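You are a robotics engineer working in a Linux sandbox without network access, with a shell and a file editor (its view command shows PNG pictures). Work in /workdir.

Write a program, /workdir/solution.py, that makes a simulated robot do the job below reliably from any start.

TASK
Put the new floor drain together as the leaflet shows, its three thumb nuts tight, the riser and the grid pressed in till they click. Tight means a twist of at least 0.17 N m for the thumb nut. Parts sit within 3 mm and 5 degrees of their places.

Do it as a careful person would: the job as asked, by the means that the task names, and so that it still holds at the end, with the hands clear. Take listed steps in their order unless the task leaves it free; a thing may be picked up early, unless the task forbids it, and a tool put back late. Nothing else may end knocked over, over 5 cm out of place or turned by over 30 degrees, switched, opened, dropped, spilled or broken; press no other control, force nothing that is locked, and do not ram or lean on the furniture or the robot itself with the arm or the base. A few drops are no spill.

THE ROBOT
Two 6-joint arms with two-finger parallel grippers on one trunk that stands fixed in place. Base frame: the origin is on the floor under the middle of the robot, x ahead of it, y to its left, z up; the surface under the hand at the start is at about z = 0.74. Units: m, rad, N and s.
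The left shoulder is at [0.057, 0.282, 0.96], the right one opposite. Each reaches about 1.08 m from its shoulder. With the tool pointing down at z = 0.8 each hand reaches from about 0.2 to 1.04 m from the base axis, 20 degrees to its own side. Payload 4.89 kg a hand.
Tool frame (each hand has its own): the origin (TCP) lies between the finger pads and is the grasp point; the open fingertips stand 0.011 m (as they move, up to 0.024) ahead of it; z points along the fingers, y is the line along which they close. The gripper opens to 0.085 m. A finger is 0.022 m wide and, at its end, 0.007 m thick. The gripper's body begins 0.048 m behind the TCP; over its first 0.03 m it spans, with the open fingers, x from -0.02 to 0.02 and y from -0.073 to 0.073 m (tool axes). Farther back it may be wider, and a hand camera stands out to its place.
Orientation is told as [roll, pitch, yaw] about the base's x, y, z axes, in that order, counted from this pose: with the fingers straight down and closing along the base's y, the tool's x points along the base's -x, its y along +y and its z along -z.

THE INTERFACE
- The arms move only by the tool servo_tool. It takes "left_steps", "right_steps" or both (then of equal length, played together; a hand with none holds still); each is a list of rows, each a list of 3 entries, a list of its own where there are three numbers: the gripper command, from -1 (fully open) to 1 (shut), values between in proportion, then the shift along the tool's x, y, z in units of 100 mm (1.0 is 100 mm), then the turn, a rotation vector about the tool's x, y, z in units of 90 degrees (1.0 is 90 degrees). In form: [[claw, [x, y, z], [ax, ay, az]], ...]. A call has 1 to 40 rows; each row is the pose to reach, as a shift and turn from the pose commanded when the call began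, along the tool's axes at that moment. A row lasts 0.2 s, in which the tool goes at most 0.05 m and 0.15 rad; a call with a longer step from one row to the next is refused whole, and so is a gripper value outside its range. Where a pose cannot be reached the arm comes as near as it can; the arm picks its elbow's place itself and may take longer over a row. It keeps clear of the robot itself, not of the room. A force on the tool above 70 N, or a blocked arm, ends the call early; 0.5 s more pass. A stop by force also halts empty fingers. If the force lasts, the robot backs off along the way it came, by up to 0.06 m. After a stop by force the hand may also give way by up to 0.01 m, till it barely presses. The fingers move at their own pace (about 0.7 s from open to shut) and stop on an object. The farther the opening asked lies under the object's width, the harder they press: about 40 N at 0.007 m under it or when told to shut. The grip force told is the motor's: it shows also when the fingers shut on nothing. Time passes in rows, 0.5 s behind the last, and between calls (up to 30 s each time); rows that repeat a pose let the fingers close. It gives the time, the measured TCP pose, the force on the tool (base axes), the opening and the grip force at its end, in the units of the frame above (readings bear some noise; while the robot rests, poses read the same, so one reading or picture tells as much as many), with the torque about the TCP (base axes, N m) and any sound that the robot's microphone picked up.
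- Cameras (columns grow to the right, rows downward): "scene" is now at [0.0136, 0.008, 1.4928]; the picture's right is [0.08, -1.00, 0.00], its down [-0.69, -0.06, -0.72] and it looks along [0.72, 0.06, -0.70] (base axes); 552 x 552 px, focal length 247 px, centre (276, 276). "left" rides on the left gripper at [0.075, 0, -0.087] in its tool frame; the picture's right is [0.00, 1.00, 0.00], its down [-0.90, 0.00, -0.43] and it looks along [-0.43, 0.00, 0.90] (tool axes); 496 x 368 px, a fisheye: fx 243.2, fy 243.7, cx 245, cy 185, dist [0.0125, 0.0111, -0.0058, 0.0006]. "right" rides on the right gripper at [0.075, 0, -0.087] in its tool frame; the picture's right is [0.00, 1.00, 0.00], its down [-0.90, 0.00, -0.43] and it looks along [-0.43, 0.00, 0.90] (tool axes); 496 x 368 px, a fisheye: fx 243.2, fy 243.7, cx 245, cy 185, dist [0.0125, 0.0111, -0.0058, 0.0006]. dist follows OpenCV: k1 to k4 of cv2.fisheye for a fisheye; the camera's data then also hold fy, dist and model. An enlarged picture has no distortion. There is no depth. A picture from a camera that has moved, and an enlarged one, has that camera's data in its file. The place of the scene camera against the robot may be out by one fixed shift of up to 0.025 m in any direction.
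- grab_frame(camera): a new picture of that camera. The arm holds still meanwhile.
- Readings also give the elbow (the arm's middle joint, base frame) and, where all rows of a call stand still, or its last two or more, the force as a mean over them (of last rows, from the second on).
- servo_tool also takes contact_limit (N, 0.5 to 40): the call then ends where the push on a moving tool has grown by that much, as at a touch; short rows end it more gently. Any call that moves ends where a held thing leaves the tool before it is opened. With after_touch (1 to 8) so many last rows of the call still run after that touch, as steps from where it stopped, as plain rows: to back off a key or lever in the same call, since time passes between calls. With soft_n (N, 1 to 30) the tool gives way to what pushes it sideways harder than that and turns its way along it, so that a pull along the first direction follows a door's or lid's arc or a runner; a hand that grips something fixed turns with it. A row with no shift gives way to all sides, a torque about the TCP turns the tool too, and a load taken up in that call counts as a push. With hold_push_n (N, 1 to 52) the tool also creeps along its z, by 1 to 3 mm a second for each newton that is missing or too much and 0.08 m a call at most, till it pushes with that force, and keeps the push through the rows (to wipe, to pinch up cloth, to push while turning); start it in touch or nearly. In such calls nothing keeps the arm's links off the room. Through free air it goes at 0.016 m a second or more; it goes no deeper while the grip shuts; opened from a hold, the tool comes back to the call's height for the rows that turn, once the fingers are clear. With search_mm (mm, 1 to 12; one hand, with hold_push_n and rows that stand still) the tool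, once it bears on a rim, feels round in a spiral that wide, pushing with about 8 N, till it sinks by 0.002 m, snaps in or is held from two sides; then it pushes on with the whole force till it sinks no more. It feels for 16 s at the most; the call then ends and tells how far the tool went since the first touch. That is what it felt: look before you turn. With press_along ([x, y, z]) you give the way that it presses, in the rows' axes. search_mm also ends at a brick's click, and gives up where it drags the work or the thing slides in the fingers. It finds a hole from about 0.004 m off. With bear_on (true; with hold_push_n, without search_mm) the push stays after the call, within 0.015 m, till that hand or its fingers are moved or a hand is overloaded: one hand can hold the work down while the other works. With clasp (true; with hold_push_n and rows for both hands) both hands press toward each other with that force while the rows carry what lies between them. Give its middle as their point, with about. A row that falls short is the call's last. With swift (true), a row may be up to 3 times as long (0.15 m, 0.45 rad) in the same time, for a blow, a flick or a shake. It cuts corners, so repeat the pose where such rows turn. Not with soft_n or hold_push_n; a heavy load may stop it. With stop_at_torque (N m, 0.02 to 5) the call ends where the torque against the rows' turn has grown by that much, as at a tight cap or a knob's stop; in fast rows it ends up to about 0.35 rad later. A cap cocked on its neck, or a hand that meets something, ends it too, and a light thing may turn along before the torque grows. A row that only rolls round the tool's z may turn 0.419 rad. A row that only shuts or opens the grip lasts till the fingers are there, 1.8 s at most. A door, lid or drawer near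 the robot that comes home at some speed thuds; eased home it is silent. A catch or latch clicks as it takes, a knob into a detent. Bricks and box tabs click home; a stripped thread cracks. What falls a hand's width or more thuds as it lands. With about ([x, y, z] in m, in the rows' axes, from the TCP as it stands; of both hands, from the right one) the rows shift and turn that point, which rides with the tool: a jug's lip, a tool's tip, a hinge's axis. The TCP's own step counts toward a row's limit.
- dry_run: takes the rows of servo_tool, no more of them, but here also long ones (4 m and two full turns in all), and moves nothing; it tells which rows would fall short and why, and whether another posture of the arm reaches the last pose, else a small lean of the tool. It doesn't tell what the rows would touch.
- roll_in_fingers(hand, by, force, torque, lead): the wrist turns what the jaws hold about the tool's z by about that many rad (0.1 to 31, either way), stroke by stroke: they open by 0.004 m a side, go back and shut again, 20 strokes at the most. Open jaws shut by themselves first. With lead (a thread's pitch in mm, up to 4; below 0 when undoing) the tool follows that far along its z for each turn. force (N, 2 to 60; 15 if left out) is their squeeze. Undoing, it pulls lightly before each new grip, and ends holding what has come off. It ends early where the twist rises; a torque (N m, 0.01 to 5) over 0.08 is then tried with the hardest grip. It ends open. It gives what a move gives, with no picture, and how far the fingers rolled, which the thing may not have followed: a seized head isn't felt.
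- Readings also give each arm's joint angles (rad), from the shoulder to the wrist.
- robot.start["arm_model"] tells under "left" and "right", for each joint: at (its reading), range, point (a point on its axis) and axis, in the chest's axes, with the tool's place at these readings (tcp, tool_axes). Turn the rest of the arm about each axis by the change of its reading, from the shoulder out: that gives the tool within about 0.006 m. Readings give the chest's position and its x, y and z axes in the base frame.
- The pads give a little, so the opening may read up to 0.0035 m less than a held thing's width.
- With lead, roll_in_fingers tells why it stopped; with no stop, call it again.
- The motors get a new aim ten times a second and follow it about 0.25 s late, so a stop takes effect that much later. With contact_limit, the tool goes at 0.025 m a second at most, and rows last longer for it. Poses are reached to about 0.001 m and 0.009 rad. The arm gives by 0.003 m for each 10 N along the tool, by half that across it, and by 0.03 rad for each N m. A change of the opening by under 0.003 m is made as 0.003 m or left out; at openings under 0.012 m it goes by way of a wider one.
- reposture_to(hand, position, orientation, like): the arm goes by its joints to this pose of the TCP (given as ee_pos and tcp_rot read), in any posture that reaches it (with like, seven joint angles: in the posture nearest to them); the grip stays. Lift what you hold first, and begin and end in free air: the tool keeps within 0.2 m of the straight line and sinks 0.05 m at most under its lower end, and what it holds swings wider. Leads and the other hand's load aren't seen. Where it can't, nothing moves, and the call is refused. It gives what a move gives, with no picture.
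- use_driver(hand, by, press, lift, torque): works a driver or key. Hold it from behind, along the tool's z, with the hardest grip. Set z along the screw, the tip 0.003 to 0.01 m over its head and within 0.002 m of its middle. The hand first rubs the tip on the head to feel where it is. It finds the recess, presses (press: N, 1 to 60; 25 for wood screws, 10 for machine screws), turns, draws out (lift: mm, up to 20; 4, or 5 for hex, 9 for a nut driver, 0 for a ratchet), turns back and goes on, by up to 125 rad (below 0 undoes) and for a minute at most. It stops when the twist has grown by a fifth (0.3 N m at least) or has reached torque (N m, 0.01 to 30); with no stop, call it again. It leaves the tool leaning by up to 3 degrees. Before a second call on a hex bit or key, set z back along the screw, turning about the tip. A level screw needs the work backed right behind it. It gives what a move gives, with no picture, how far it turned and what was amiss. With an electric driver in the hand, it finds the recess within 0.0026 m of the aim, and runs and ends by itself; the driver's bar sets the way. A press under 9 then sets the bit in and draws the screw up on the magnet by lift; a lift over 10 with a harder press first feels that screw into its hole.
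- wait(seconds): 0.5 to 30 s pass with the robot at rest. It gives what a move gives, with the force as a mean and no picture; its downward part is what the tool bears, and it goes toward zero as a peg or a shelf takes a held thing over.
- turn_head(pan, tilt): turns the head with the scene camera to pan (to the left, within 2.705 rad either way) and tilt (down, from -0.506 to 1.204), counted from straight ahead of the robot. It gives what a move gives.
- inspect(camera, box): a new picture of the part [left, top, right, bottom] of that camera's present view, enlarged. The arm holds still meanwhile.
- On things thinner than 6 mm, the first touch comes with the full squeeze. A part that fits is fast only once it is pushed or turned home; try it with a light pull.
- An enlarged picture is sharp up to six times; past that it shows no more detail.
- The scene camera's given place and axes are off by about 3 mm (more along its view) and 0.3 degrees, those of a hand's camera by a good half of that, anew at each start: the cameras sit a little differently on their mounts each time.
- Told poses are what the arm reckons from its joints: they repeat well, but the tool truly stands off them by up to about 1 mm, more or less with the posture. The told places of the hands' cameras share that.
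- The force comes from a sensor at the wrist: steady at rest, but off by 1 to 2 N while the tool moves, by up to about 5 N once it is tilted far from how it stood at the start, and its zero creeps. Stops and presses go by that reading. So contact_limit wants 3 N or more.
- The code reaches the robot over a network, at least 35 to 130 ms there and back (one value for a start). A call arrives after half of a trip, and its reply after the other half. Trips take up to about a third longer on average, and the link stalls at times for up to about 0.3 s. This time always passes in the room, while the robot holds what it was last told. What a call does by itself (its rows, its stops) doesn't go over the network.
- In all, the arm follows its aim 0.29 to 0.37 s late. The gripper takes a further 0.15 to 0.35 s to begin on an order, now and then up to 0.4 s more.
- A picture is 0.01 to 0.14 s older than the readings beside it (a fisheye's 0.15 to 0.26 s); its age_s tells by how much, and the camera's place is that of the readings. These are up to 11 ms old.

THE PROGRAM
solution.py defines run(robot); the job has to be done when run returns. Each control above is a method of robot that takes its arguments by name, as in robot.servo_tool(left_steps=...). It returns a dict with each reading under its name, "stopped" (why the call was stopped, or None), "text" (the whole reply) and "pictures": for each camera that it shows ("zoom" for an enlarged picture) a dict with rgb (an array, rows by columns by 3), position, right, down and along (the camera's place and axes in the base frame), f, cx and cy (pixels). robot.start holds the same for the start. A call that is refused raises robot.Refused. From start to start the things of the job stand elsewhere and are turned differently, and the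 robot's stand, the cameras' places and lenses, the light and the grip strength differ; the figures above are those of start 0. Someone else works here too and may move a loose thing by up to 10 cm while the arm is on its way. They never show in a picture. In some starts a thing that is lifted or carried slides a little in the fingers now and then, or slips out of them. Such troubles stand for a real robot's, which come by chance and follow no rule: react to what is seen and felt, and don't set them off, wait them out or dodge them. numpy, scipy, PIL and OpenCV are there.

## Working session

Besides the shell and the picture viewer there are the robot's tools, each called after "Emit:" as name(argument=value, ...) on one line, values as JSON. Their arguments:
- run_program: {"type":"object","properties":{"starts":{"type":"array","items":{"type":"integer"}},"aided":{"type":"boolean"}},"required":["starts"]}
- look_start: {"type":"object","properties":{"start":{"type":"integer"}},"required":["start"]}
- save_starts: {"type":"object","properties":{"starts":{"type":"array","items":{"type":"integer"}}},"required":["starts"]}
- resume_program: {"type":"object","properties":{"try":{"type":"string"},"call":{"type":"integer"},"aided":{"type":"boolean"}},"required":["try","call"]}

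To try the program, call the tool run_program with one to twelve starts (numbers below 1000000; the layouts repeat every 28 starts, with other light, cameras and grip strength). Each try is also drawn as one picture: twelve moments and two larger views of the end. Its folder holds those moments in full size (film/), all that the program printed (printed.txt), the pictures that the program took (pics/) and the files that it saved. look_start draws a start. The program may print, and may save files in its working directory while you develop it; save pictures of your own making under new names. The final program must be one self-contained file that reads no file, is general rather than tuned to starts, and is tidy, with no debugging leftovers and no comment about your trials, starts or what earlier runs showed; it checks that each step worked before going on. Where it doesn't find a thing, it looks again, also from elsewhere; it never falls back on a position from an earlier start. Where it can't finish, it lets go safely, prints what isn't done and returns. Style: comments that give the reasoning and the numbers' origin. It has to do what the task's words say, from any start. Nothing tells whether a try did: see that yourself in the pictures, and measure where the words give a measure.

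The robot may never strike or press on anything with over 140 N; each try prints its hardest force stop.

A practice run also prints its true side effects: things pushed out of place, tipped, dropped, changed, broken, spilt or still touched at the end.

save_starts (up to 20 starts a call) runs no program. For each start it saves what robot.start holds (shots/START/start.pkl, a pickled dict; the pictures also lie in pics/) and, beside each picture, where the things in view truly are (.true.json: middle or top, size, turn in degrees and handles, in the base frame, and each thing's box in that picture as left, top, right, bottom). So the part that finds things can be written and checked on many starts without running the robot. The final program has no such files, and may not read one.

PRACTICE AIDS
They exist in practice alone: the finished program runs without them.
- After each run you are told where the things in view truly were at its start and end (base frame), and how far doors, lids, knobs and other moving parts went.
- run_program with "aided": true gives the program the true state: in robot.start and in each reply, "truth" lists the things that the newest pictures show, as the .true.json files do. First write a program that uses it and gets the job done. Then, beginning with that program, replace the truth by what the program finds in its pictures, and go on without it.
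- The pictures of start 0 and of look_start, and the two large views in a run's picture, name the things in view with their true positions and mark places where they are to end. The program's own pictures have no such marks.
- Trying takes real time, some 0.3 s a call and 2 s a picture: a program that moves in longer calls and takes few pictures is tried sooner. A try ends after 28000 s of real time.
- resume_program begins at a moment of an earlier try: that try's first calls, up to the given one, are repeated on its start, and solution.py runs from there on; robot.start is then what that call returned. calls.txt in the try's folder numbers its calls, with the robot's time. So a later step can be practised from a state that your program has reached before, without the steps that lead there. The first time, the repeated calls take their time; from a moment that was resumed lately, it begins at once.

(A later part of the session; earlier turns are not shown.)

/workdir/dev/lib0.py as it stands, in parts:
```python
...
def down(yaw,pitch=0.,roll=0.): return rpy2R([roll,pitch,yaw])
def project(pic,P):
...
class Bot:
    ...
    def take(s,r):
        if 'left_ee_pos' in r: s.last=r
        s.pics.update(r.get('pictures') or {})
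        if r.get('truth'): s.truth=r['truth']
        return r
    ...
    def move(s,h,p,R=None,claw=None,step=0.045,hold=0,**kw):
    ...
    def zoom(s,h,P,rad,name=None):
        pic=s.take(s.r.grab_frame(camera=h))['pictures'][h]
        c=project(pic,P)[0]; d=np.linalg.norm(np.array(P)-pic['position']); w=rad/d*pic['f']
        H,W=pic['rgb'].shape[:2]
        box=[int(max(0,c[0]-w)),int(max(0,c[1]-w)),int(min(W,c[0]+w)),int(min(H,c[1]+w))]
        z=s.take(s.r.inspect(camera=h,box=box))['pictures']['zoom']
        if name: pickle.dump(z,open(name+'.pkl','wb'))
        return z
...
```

```bash
cd /workdir; ls runs/003_start0 runs/003_start0/pics | head -100; cut -c1-200 runs/003_start0/printed.txt; cat runs/003_start0/calls.txt | head -20
cat > dev/mont.py <<'EOF'
import sys,numpy as np
from PIL import Image
out,cols=sys.argv[1],int(sys.argv[2]); fs=sys.argv[3:]
import os
S=int(os.environ.get('S',496))
ims=[]
for f in fs:
    im=Image.open(f).convert('RGB'); im.thumbnail((S,S)); c=Image.new('RGB',(S,S)); c.paste(im,(0,0)); ims.append(np.array(c))
while len(ims)%cols: ims.append(ims[0]*0)
Image.fromarray(np.vstack([np.hstack(ims[i:i+cols]) for i in range(0,len(ims),cols)])).save(out)
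EOF
Z=($(ls runs/003_start0/pics/*zoom.png)); python3 dev/mont.py pics/a.png 3 ${Z[@]:0:9};  python3 dev/mont.py pics/b.png 3 ${Z[@]:9:9}
```

```text
runs/003_start0:
calls.txt
clamp_ring_-44.pkl
clamp_ring_50.pkl
drain_grid_-44.pkl
drain_grid_60.pkl
drain_pot_-44.pkl
drain_pot_50.pkl
drain_riser_-44.pkl
drain_riser_60.pkl
film
film.png
flange_seal_-44.pkl
flange_seal_60.pkl
hair_sieve_-44.pkl
hair_sieve_50.pkl
pics
printed.txt
solution.py
thumb_nut_-30.pkl
thumb_nut_50.pkl
trap_cup_-44.pkl
trap_cup_50.pkl

runs/003_start0/pics:
000_left.json
000_left.png
000_right.json
000_right.png
000_scene.json
000_scene.png
003_left.json
003_left.png
004_zoom.json
004_zoom.png
008_left.json
008_left.png
009_zoom.json
009_zoom.png
012_left.json
012_left.png
013_zoom.json
013_zoom.png
017_left.json
017_left.png
018_zoom.json
018_zoom.png
022_left.json
022_left.png
023_zoom.json
023_zoom.png
026_left.json
026_left.png
027_zoom.json
027_zoom.png
031_left.json
031_left.png
032_zoom.json
032_zoom.png
035_left.json
035_left.png
036_zoom.json
036_zoom.png
040_left.json
040_left.png
041_zoom.json
041_zoom.png
045_left.json
045_left.png
046_zoom.json
046_zoom.png
048_zoom.json
048_zoom.png
053_right.json
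053_right.png
054_zoom.json
054_zoom.png
058_right.json
058_right.png
059_zoom.json
059_zoom.png
062_right.json
062_right.png
063_zoom.json
063_zoom.png
067_right.json
067_right.png
068_zoom.json
068_zoom.png
071_right.json
071_right.png
072_zoom.json
072_zoom.png
076_right.json
076_right.png
077_zoom.json
077_zoom.png
clamp ring [0.72838538 0.415      0.88522557] [0.7283 0.4148 0.8861] None []
clamp ring [0.56244419 0.415      0.89149845] [0.5628 0.4147 0.8913] None []
trap cup [0.85838538 0.248      0.89122557] [0.8452 0.2564 0.89  ] None []
trap cup [0.69244419 0.248      0.89749845] [0.6931 0.2477 0.897 ] None []
hair sieve [0.96538538 0.151      0.88322557] [0.8872 0.1795 0.897 ] None []
hair sieve [0.79944419 0.151      0.88949845] [0.7998 0.1508 0.8898] None []
drain pot [0.80238538 0.075      0.90622557] [0.8009 0.0819 0.9044] None []
drain pot [0.63644419 0.075      0.91249845] [0.6373 0.0748 0.912 ] None []
thumb nut [0.76347019 0.253      0.81097794] [0.7639 0.2529 0.8111] None []
thumb nut [0.60644419 0.253      0.88349845] [0.6052 0.2529 0.8837] None []
 | time_s: 37.2; left_ee_pos: [0.6052, 0.2529, 0.8837]; left_tcp_rot: [0.002, -0.497, -0.005]; left_wrist_force: [0.8, -1.4, -1.8]; left_wrist_torque: [0.19, -0.02, 0.09]; left_width: 0.0853; left_fin
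flange seal [ 0.87039699 -0.139       0.90322865] [ 0.7969 -0.1518  1.0145] None []
flange seal [ 0.69159413 -0.139       0.87528853] [ 0.6915 -0.1396  0.8757] None []
drain riser [ 0.71439699 -0.116       0.93122865] [ 0.7144 -0.1157  0.9305] None []
drain riser [ 0.53559413 -0.116       0.90328853] [ 0.5357 -0.1156  0.9036] None []
drain grid [ 0.72639699 -0.251       0.89722865] [ 0.7263 -0.2511  0.8971] None []
drain grid [ 0.54759413 -0.251       0.86928853] [ 0.5483 -0.2505  0.8694] None []
 | time_s: 63.6; left_ee_pos: [0.5507, 0.3503, 1.0491]; left_tcp_rot: [-0.003, -0.007, -0.002]; left_wrist_force: [-0.2, -0.6, 0.1]; left_wrist_torque: [0.1, -0.04, 0.02]; left_width: 0.0853; left_fin
1 2.3 s servo_tool
2 4.0 s servo_tool
3 4.1 s grab_frame
4 4.2 s inspect
5 6.4 s servo_tool
6 7.4 s servo_tool
7 7.5 s grab_frame
8 7.5 s inspect
9 10.2 s servo_tool
10 11.3 s servo_tool
11 11.3 s grab_frame
12 11.4 s inspect
13 13.8 s servo_tool
14 14.8 s servo_tool
15 14.9 s grab_frame
16 15.0 s inspect
17 17.4 s servo_tool
18 18.3 s servo_tool
19 18.4 s grab_frame
20 18.5 s inspect
```

View /workdir/pics/a.png

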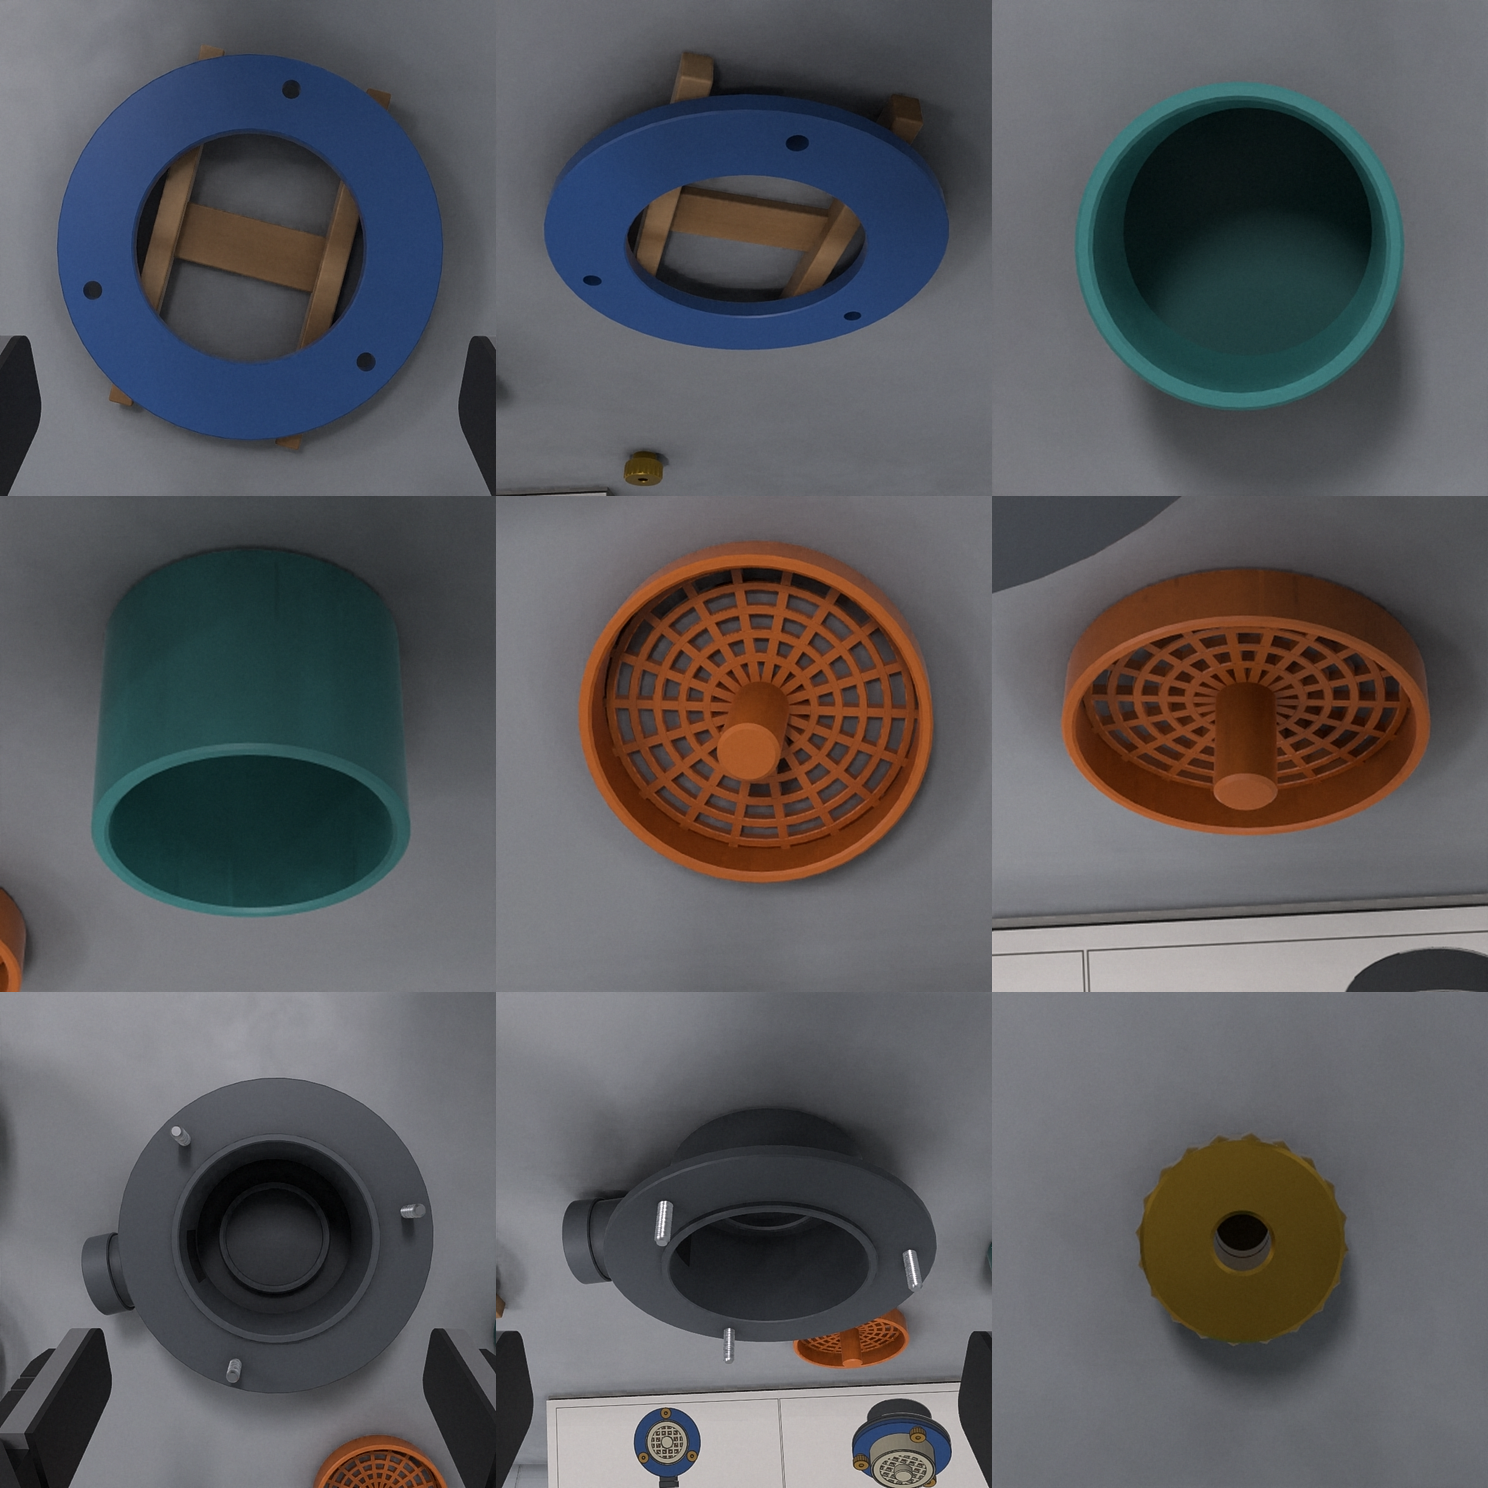

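View /workdir/pics/b.png

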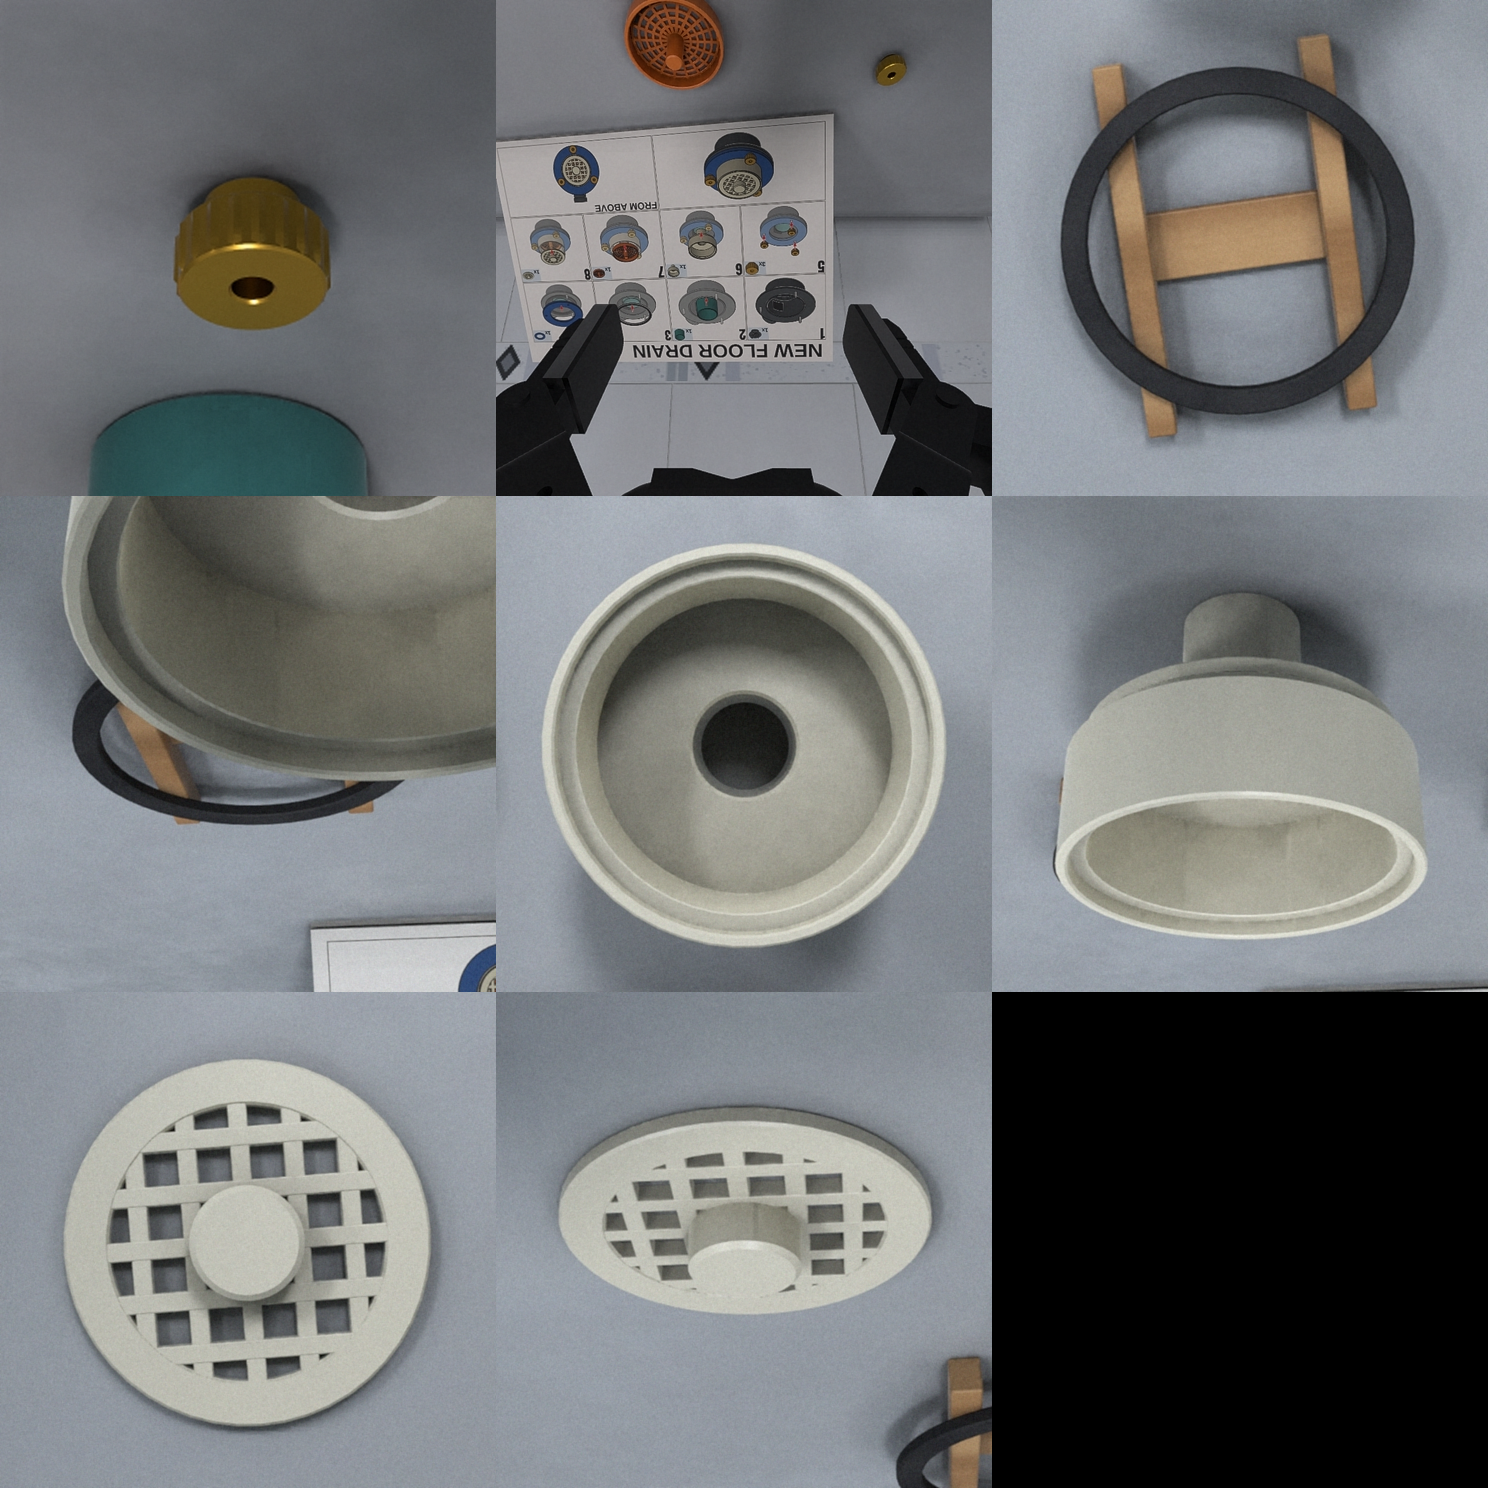

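```bash
cd /workdir; cat > dev/meas.py <<'EOF'
import pickle,numpy as np,cv2,sys
sys.path.insert(0,'dev')
from lib0 import *
D='runs/003_start0/'
def L(n): return pickle.load(open(D+n+'.pkl','rb'))
def ray(p,uv):
    uv=np.atleast_2d(uv).astype(float)
    return (uv[:,:1]-p['cx'])/p['f']*p['right']+(uv[:,1:]-p['cy'])/p['f']*p['down']+p['along']
def onz(p,uv,z):
    d=ray(p,uv); return p['position']+d*((z-p['position'][2])/d[:,2:])
def tri(ps,uvs):
    A=np.zeros((3,3));b=np.zeros(3)
    for p,uv in zip(ps,uvs):
        d=ray(p,uv)[0]; d/=np.linalg.norm(d); M=np.eye(3)-np.outer(d,d); A+=M; b+=M@p['position']
    return np.linalg.solve(A,b)
def circ(p,nearuv,faruv,z=None):
    pass
def draw(p,c,circles,S=2):
    im=cv2.resize(p['rgb'],None,fx=S,fy=S,interpolation=cv2.INTER_CUBIC)
    im=np.clip(255*(im/255.)**0.6,0,255).astype(np.uint8)
    a=np.linspace(0,2*np.pi,60,endpoint=False)
    for r,z in circles:
        P=np.stack([c[0]+r*np.cos(a),c[1]+r*np.sin(a),z+0*a],1)
        for u in project(p,P): cv2.circle(im,(int(round(u[0]*S)),int(round(u[1]*S))),1,(255,0,0),-1)
    return im
if __name__=='__main__':
    np.set_printoptions(precision=4,suppress=True)
    a,b=L('drain_pot_-44'),L('drain_pot_50')
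    for ua,ub in [((177,139),(166,248)),((421,218),(415,292)),((233,385),(233,366))]: print('stud top',tri([a,b],[ua,ub]))
    for ua,ub in [((184,147),(168,213)),((405,219),(414,262)),((235,372),(233,339))]: print('stud foot',tri([a,b],[ua,ub]))
    a,b=L('clamp_ring_-44'),L('clamp_ring_50')
    for ua,ub in [((291,89),(301,143)),((93,290),(96,280)),((366,361),(356,316))]: print('hole',tri([a,b],[ua,ub]))
    print(onz(a,[(58,247),(443,247),(133,247),(368,247),(282,89),(300,89)],0.76))
    a=L('drain_pot_-44')
    print('pot',onz(a,[(118,243),(434,243),(172,245),(380,245),(179,245),(373,245)],0.795))
    print('seat',onz(a,[(220,245),(330,245),(225,245),(325,245)],0.752))
    a=L('flange_seal_-44'); print('seal',onz(a,[(70,241),(422,241),(96,241),(396,241)],0.757))
    a=L('drain_riser_-44'); print('riser',onz(a,[(46,249),(449,249),(57,249),(438,249)],0.824))
    print(onz(a,[(80,249),(416,249)],0.816)); print(onz(a,[(102,249),(395,249),(197,249),(301,249)],0.78))
    a=L('drain_grid_-44'); print('grid',onz(a,[(64,250),(431,250)],0.745),onz(a,[(189,250),(305,250)],0.757))
    a=L('trap_cup_-44'); print('cup',onz(a,[(84,246),(412,246),(101,246),(395,246)],0.784))
    a=L('hair_sieve_-44'); print('sieve',onz(a,[(83,222),(437,222)],0.754),onz(a,[(221,254),(285,254)],0.769))
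    a=L('thumb_nut_-30'); print('nut',onz(a,[(147,248),(357,248),(222,250),(280,250)],0.757))
EOF
python3 dev/meas.py
```

```text
stud top [0.7201 0.0429 0.814 ]
stud top [0.7546 0.1481 0.8126]
stud top [0.8303 0.0662 0.8114]
stud foot [0.7201 0.0425 0.7966]
stud foot [0.7543 0.148  0.7966]
stud foot [0.829  0.0659 0.796 ]
hole [0.635  0.4313 0.76  ]
hole [0.714  0.3532 0.7594]
hole [0.7423 0.4606 0.7593]
[[0.697  0.3395 0.76  ]
 [0.6974 0.491  0.76  ]
 [0.6971 0.369  0.76  ]
 [0.6973 0.4615 0.76  ]
 [0.635  0.4278 0.76  ]
 [0.635  0.4349 0.76  ]]
pot [[0.7654 0.0096 0.795 ]
 [0.7658 0.1625 0.795 ]
 [0.7664 0.0357 0.795 ]
 [0.7667 0.1365 0.795 ]
 [0.7664 0.0391 0.795 ]
 [0.7667 0.1331 0.795 ]]
seat [[0.7674 0.0544 0.752 ]
 [0.7676 0.1182 0.752 ]
 [0.7674 0.0573 0.752 ]
 [0.7676 0.1153 0.752 ]]
seal [[ 0.8393 -0.1981  0.757 ]
 [ 0.8391 -0.0801  0.757 ]
 [ 0.8393 -0.1893  0.757 ]
 [ 0.8391 -0.0888  0.757 ]]
riser [[ 0.684  -0.1662  0.824 ]
 [ 0.684  -0.0666  0.824 ]
 [ 0.684  -0.1635  0.824 ]
 [ 0.684  -0.0693  0.824 ]]
[[ 0.684  -0.1594  0.816 ]
 [ 0.6839 -0.0733  0.816 ]]
[[ 0.6838 -0.1599  0.78  ]
 [ 0.6838 -0.0728  0.78  ]
 [ 0.6838 -0.1316  0.78  ]
 [ 0.6838 -0.1007  0.78  ]]
grid [[ 0.6962 -0.298   0.745 ]
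 [ 0.6962 -0.2055  0.745 ]] [[ 0.6962 -0.2658  0.757 ]
 [ 0.6962 -0.2379  0.757 ]]
cup [[0.8261 0.2199 0.784 ]
 [0.8261 0.2757 0.784 ]
 [0.8261 0.2228 0.784 ]
 [0.8261 0.2728 0.784 ]]
sieve [[0.9311 0.1096 0.754 ]
 [0.9307 0.1923 0.754 ]] [[0.9322 0.144  0.769 ]
 [0.9321 0.1581 0.769 ]]
nut [[0.7405 0.2407 0.757 ]
 [0.7406 0.2654 0.757 ]
 [0.7408 0.2495 0.757 ]
 [0.7408 0.2563 0.757 ]]
```

```bash
cd /workdir; python3 - <<'EOF'
import pickle,numpy as np
np.set_printoptions(precision=4,suppress=True,linewidth=200)
for s in range(6):
    st=pickle.load(open(f'shots/{s}/start.pkl','rb'))
    for h in ['left','right']:
        m=st['arm_model'][h]; R=np.array(m['tool_axes']).T; p=np.array(st[h+'_ee_pos']); c=st['pictures'][h]
        print(s,h,R.T@(c['position']-p),R.T@c['right'],R.T@c['along'],c['f'],c['cx'],c['cy'])
EOF
cat > dev/e2.py <<'EOF'
def run(robot):
    np.set_printoptions(precision=4,suppress=True,linewidth=200)
    b=Bot(robot)
    def pr(tag,h='left'): print(tag,b.last['time_s'],b.last[h+'_ee_pos'],b.last[h+'_tcp_rot'],b.last[h+'_wrist_force'],b.last[h+'_width'],b.last['stopped'])
    b.move('left',[0.7,0.2,0.95],down(0)); pr('move')
    b.take(robot.wait(seconds=0.5)); pr('w')
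    b.take(robot.wait(seconds=1)); pr('w')
    for d in [0.002,0.002,0.002,-0.002,-0.002,0.01,-0.01]:
        b.take(robot.servo_tool(left_steps=[[-1,[d,d,0],[0,0,0]]])); pr(f'step {d}')
    b.take(robot.wait(seconds=1)); pr('w')
    b.take(robot.servo_tool(left_steps=[[-1,[0,0,0.4],[0,0,0]],[-1,[0,0,0.8],[0,0,0]]])); pr('down 80')
    b.take(robot.wait(seconds=1)); pr('w')
    b.take(robot.servo_tool(left_steps=[[-1,[0,0,0],[0,0,0.25*i]] for i in (1,2,3,4)])); pr('roll 90')
    b.take(robot.wait(seconds=1)); pr('w')
    b.take(robot.servo_tool(left_steps=[[-1,[0,0,0],[0,0,-0.25*i]] for i in (1,2,3,4)])); pr('roll -90')
    b.take(robot.wait(seconds=1)); pr('w')
    for c in [-0.5,0,0.5,0.8,0.9,1,0.7,-1]:
        b.take(robot.servo_tool(left_steps=[[c,[0,0,0],[0,0,0]]])); pr(f'claw {c}')
        if c in (0,1): robot.grab_frame(camera='left')
    r=robot.dry_run(left_steps=[[-1,[-4,0,0],[0,0,0]]]); print({k:v for k,v in r.items() if k!='truth'})
    r=robot.dry_run(left_steps=[[-1,[-1,0,0],[0,0,0]]]); print({k:v for k,v in r.items() if k!='truth'})
    b.move('left',[0.85,0.12,0.97],down(0,-0.75))
    robot.grab_frame(camera='left')
    for box in ([270,160,390,280],[170,160,290,280],[110,130,230,250],[150,90,370,200]):
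        robot.inspect(camera='left',box=box)
    b.move('left',[0.56,0.09,0.95],down(0,-0.95))
    b.move('left',[0.56,0.09,0.81],down(0,-0.95))
    b.zoom('left',[0.768,0.086,0.78],0.09,'pot_side')
    b.zoom('left',[0.742,0.253,0.75],0.03,'nut_side')
    b.move('left',[0.56,0.3,1.0],down(0,0))
    b.move('right',[0.49,-0.15,0.95],down(0,-1.0))
    b.move('right',[0.49,-0.15,0.79],down(0,-1.0))
    b.zoom('right',[0.684,-0.116,0.78],0.07,'riser_side')
    b.zoom('right',[0.696,-0.251,0.75],0.06,'grid_side')
EOF
cat dev/lib0.py dev/e2.py > solution.py
```

```text
0 left [ 0.0753  0.0004 -0.0877] [-0.0005  1.      0.0025] [-0.4297 -0.0025  0.903 ] 243.2 245.0 185.0
0 right [ 0.0751  0.0001 -0.0867] [-0.0006  1.      0.002 ] [-0.4296 -0.002   0.903 ] 243.2 245.0 185.0
1 left [ 0.0755  0.0004 -0.0876] [ 0.0005  1.     -0.0019] [-0.4302  0.002   0.9028] 243.2 245.0 185.0
1 right [ 0.0748  0.0006 -0.0865] [ 0.0005  1.     -0.0021] [-0.4303  0.0021  0.9027] 243.2 245.0 185.0
2 left [ 0.0755 -0.0005 -0.0876] [-0.0001  1.      0.0004] [-0.432  -0.0005  0.9019] 243.2 245.0 185.0
2 right [ 0.0754 -0.0002 -0.0867] [-0.0004  1.      0.0005] [-0.4322 -0.0007  0.9018] 243.2 245.0 185.0
3 left [ 0.0749  0.0004 -0.0874] [ 0.0009  1.     -0.0001] [-0.4299  0.0005  0.9028] 243.2 245.0 185.0
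3 right [ 0.0747 -0.0001 -0.0868] [ 0.0011  1.     -0.0002] [-0.4298  0.0006  0.9029] 243.2 245.0 185.0
4 left [ 0.0752  0.     -0.0878] [ 0.0013  1.     -0.001 ] [-0.4307  0.0014  0.9025] 243.2 245.0 185.0
4 right [ 0.0752  0.0005 -0.0867] [ 0.0013  1.     -0.0014] [-0.4306  0.0018  0.9025] 243.2 245.0 185.0
5 left [ 0.075   0.0005 -0.0877] [ 0.0011  1.     -0.0014] [-0.4301  0.0017  0.9028] 243.2 245.0 185.0
5 right [ 0.0749  0.0001 -0.0865] [ 0.0005  1.     -0.0011] [-0.4297  0.0012  0.9029] 243.2 245.0 185.0
```

Emit:
run_program(starts=[0])

```text
start 0: the program ran to its end; ended at 49 s after 48 calls; force stops 0; side effects: none; picture: runs/004_start0/film.png
truly, at the start (base frame, m): drain pot middle [0.772, 0.075, 0.777], turned -168.0 degrees; trap cup middle [0.828, 0.248, 0.762], turned 159.0 degrees; flange seal middle [0.84, -0.139, 0.754], turned -82.0 degrees; clamp ring middle [0.698, 0.415, 0.756], turned -105.0 degrees; hair sieve middle [0.935, 0.151, 0.754], turned 8.0 degrees; thumb nut middle [0.957, 0.347, 0.748], turned 156.0 degrees; thumb nut middle [0.742, 0.253, 0.748], turned 103.0 degrees; thumb nut middle [0.603, 0.079, 0.748], turned 147.0 degrees; drain riser middle [0.684, -0.116, 0.782], turned 87.0 degrees; drain grid middle [0.696, -0.251, 0.748], turned 94.0 degrees; seal rest middle [0.84, -0.139, 0.746], turned -82.0 degrees; ring rest middle [0.698, 0.415, 0.746], turned -105.0 degrees
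truly, at the end (base frame, m): drain pot middle [0.772, 0.075, 0.777], turned -168.0 degrees; trap cup middle [0.828, 0.248, 0.762], turned 159.0 degrees; flange seal middle [0.84, -0.139, 0.754], turned -82.0 degrees; clamp ring middle [0.698, 0.415, 0.756], turned -105.0 degrees; hair sieve middle [0.935, 0.151, 0.754], turned 8.0 degrees; thumb nut middle [0.957, 0.347, 0.748], turned 156.0 degrees; thumb nut middle [0.742, 0.253, 0.748], turned 103.0 degrees; thumb nut middle [0.603, 0.079, 0.748], turned 147.0 degrees; drain riser middle [0.684, -0.116, 0.782], turned 87.0 degrees; drain grid middle [0.696, -0.251, 0.748], turned 94.0 degrees; ring rest middle [0.698, 0.415, 0.746], turned -105.0 degrees; seal rest middle [0.84, -0.139, 0.746], turned -82.0 degrees
 3.2 [0.7, 0.2001, 0.9498] [0.0, 0.002, 0.0] [-0.1, 0.0, -0.2] 0.0853 None
w 4.8 [0.7, 0.2001, 0.9499] [0.0, 0.002, 0.0] [0.0, -0.3, 0.1] 0.0853 None
step 0.002 5.8 [0.7, 0.2001, 0.9499] [0.0, 0.002, 0.0] [-0.1, -0.3, 0.1] 0.0853 None
step 0.002 6.8 [0.7, 0.2001, 0.9499] [0.0, 0.002, 0.0] [-0.2, -0.4, -0.3] 0.0853 None
step 0.002 7.8 [0.7, 0.2001, 0.9499] [0.0, 0.002, 0.0] [-0.2, -0.4, 0.0] 0.0853 None
step -0.002 8.7 [0.7, 0.2001, 0.9499] [0.0, 0.002, 0.0] [0.0, -0.6, -0.2] 0.0853 None
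step -0.002 9.7 [0.7, 0.2001, 0.9499] [0.0, 0.002, 0.0] [0.0, -0.3, -0.1] 0.0853 None
step 0.01 10.7 [0.6987, 0.2012, 0.9498] [0.0, 0.002, 0.0] [-0.3, 0.0, 0.1] 0.0853 None
step -0.01 11.6 [0.6998, 0.2001, 0.95] [0.0, 0.002, 0.0] [-0.4, 0.0, -0.2] 0.0853 None
w 13.2 [0.6997, 0.2001, 0.9499] [0.0, 0.002, 0.0] [-0.3, 0.0, -0.1] 0.0853 None
down 80 14.4 [0.6995, 0.1999, 0.8703] [0.0, 0.002, 0.0] [-0.2, -0.4, 0.6] 0.0853 None
w 16.0 [0.6994, 0.2, 0.8704] [0.0, 0.002, 0.0] [-0.3, -0.4, 0.6] 0.0853 None
roll 90 17.6 [0.6994, 0.1999, 0.8705] [-0.003, 0.0, -1.571] [0.3, -0.2, 0.4] 0.0853 None
w 19.1 [0.6994, 0.1999, 0.8705] [-0.003, 0.0, -1.571] [0.1, -0.1, 0.6] 0.0853 None
roll -90 20.7 [0.6994, 0.1998, 0.8704] [0.0, 0.0, 0.002] [0.0, -0.3, 0.3] 0.0853 None
w 22.3 [0.6994, 0.1999, 0.8704] [0.0, 0.0, -0.002] [0.3, -0.2, 0.4] 0.0853 None
claw -0.5 23.7 [0.6994, 0.1999, 0.8704] [0.0, 0.0, -0.002] [0.0, -0.3, 0.2] 0.0645 None
claw 0 25.0 [0.6994, 0.1999, 0.8704] [0.0, 0.0, -0.002] [0.0, -0.5, 0.2] 0.0425 None
claw 0.5 26.5 [0.6994, 0.1999, 0.8704] [0.0, 0.0, -0.002] [-0.2, -0.4, 0.2] 0.0213 None
claw 0.8 27.7 [0.6994, 0.1999, 0.8704] [0.0, 0.0, -0.002] [0.1, -0.3, 0.2] 0.0088 None
claw 0.9 29.4 [0.6994, 0.1999, 0.8704] [0.0, 0.0, -0.002] [0.0, -0.3, 0.4] 0.0035 None
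claw 1 31.1 [0.6994, 0.1999, 0.8704] [0.0, 0.0, -0.002] [0.0, -0.2, 0.3] 0.0 None
claw 0.7 32.6 [0.6994, 0.1999, 0.8704] [0.0, 0.0, -0.002] [0.0, -0.3, 0.2] 0.0127 None
claw -1 34.7 [0.6994, 0.1999, 0.8704] [0.0, 0.0, -0.002] [-0.1, -0.4, 0.2] 0.0853 None
{'stopped': None, 'text': 'left hand would fall short: row 1 (row 1: joint 3 at its end (1 is at the shoulder); short by 0.152 m and 0.0 rad; no clear posture reaches the last pose from here)', 'left hand would fall short': 'row 1 (row 1: joint 3 at its end (1 is at the shoulder); short by 0.152 m and 0.0 rad; no clear posture reaches the last pose from here)', 'pictures': {}}
{'stopped': None, 'text': 'every row is in reach', 'every row is in reach': '', 'pictures': {}}
```

```bash
cd /workdir; Z=($(ls runs/004_start0/pics/*zoom.png)); python3 - "${Z[@]:0:4}" <<'EOF'
import sys,numpy as np
from PIL import Image
ims=[np.rot90(np.array(Image.open(f).convert('RGB').resize((640,int(640*Image.open(f).size[1]/Image.open(f).size[0])))),2) for f in sys.argv[1:]]
ims=[np.pad(i,((0,640-i.shape[0]),(0,0),(0,0))) for i in ims]
Image.fromarray(np.vstack([np.hstack(ims[:2]),np.hstack(ims[2:])])).save('pics/a.png')
EOF
python3 dev/mont.py pics/b.png 3 ${Z[@]:4:4} $(ls runs/004_start0/pics/*left.png | sed -n 2,3p)
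```

```text
(no output)
```

View /workdir/pics/a.png

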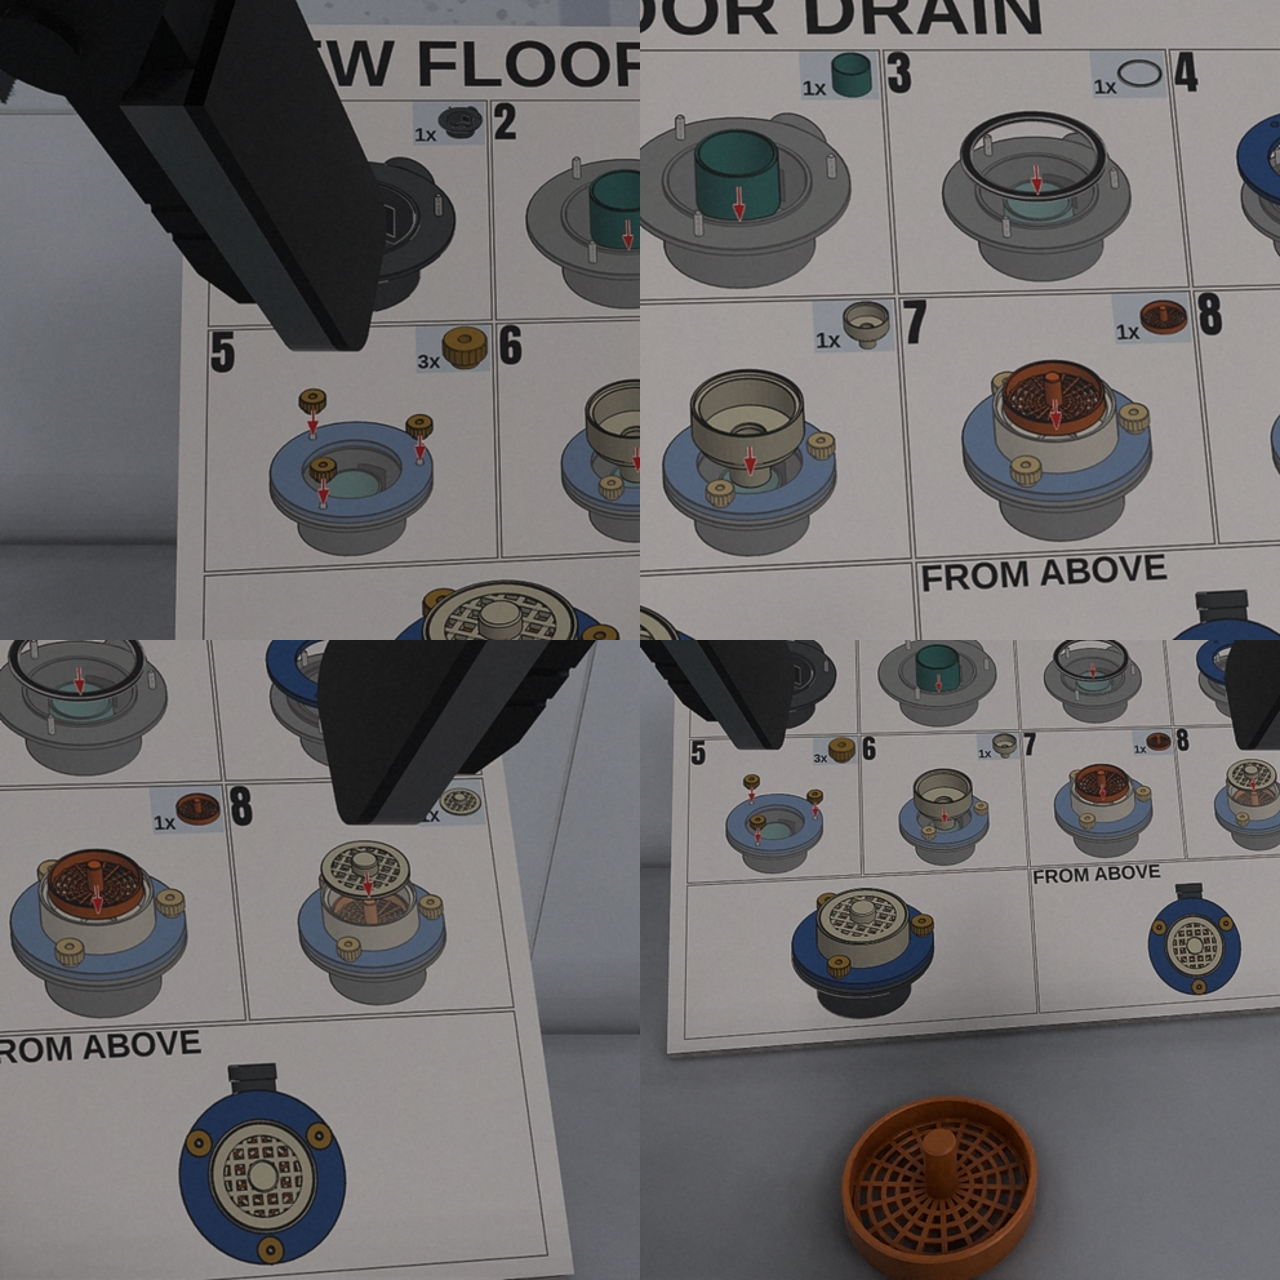

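View /workdir/pics/b.png

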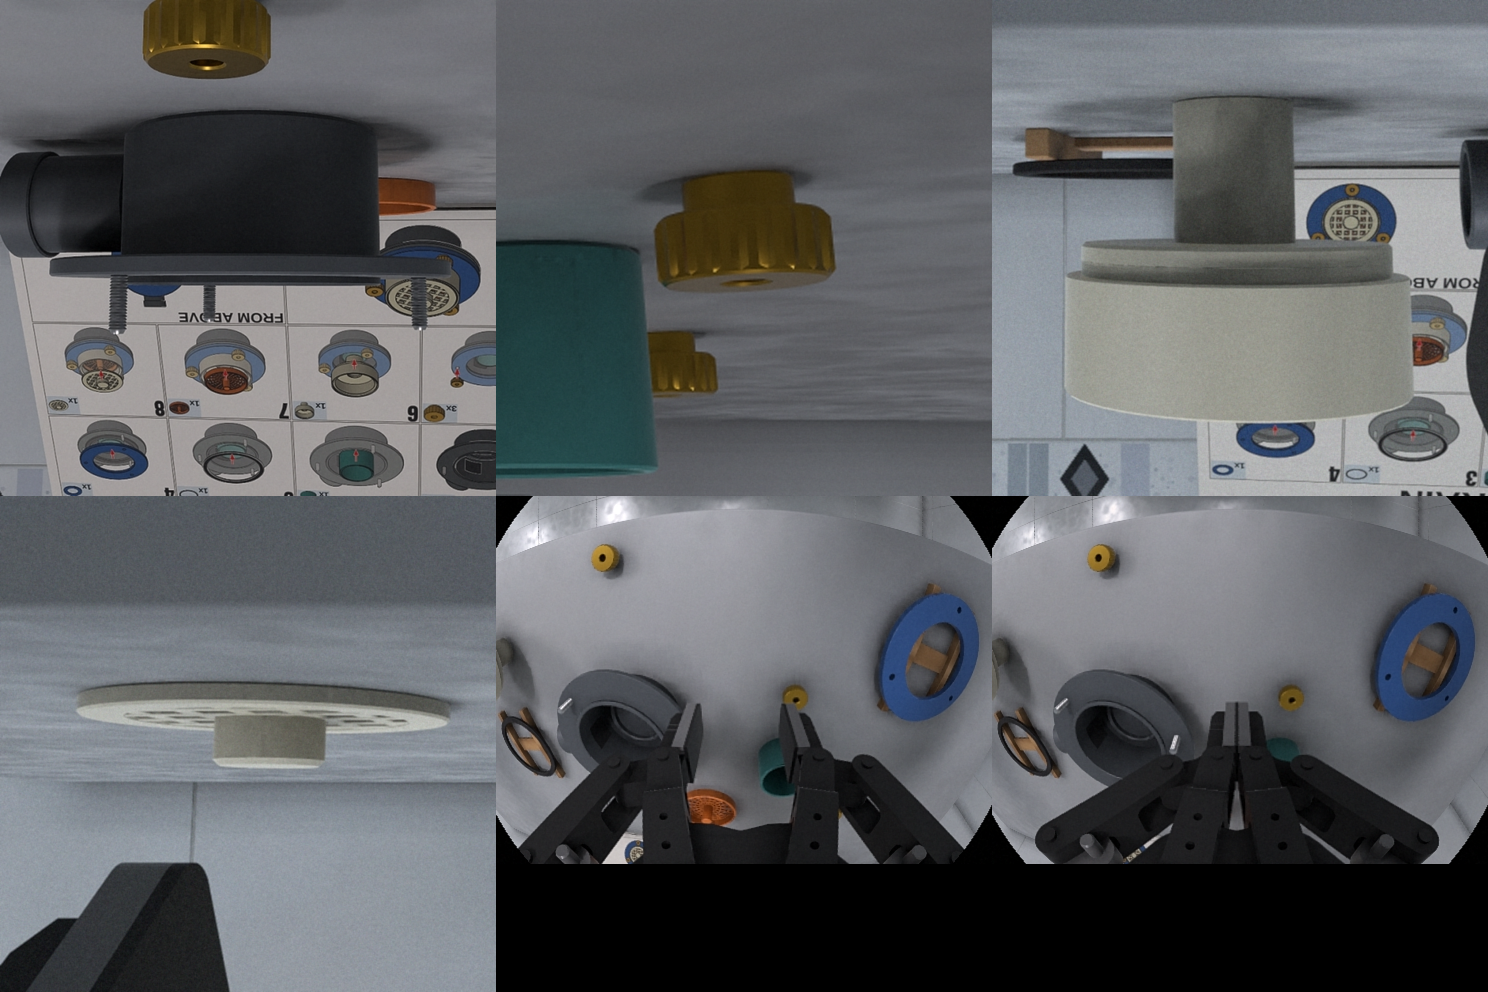

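```bash
cd /workdir; python3 - <<'EOF'
import sys; sys.path.insert(0,'dev')
import meas
from meas import *
from PIL import Image
def L4(n): return pickle.load(open('runs/004_start0/'+n+'.pkl','rb'))
T=0.74
a=draw(L4('pot_side'),(0.7697,0.0858),[(0.05,T),(0.076,T+0.051),(0.076,T+0.056),(0.05,T+0.059),(0.064,T+0.075)])[180:760]
b=draw(L4('riser_side'),(0.684,-0.116),[(0.016,T),(0.016,T+0.04),(0.0445,T+0.04),(0.0445,T+0.049),(0.05,T+0.049),(0.05,T+0.084)])[180:880]
c=draw(L4('nut_side'),(0.742,0.253),[(0.008,T),(0.012,T+0.006),(0.012,T+0.017)])[300:620,200:800]
d=draw(L4('grid_side'),(0.696,-0.251),[(0.0465,T),(0.0465,T+0.004),(0.014,T+0.017)])[330:590]
Image.fromarray(np.vstack([a,b,d])).save('pics/a.png')
e=draw(L('drain_pot_50'),(0.769,0.0858),[(0.076,T+0.056),(0.05,T+0.059),(0.046,T+0.059),(0.032,T+0.012)])[200:800]
Image.fromarray(np.vstack([e,np.pad(c,((0,0),(0,392),(0,0)))])).save('pics/b.png')
EOF
```

```text
(no output)
```

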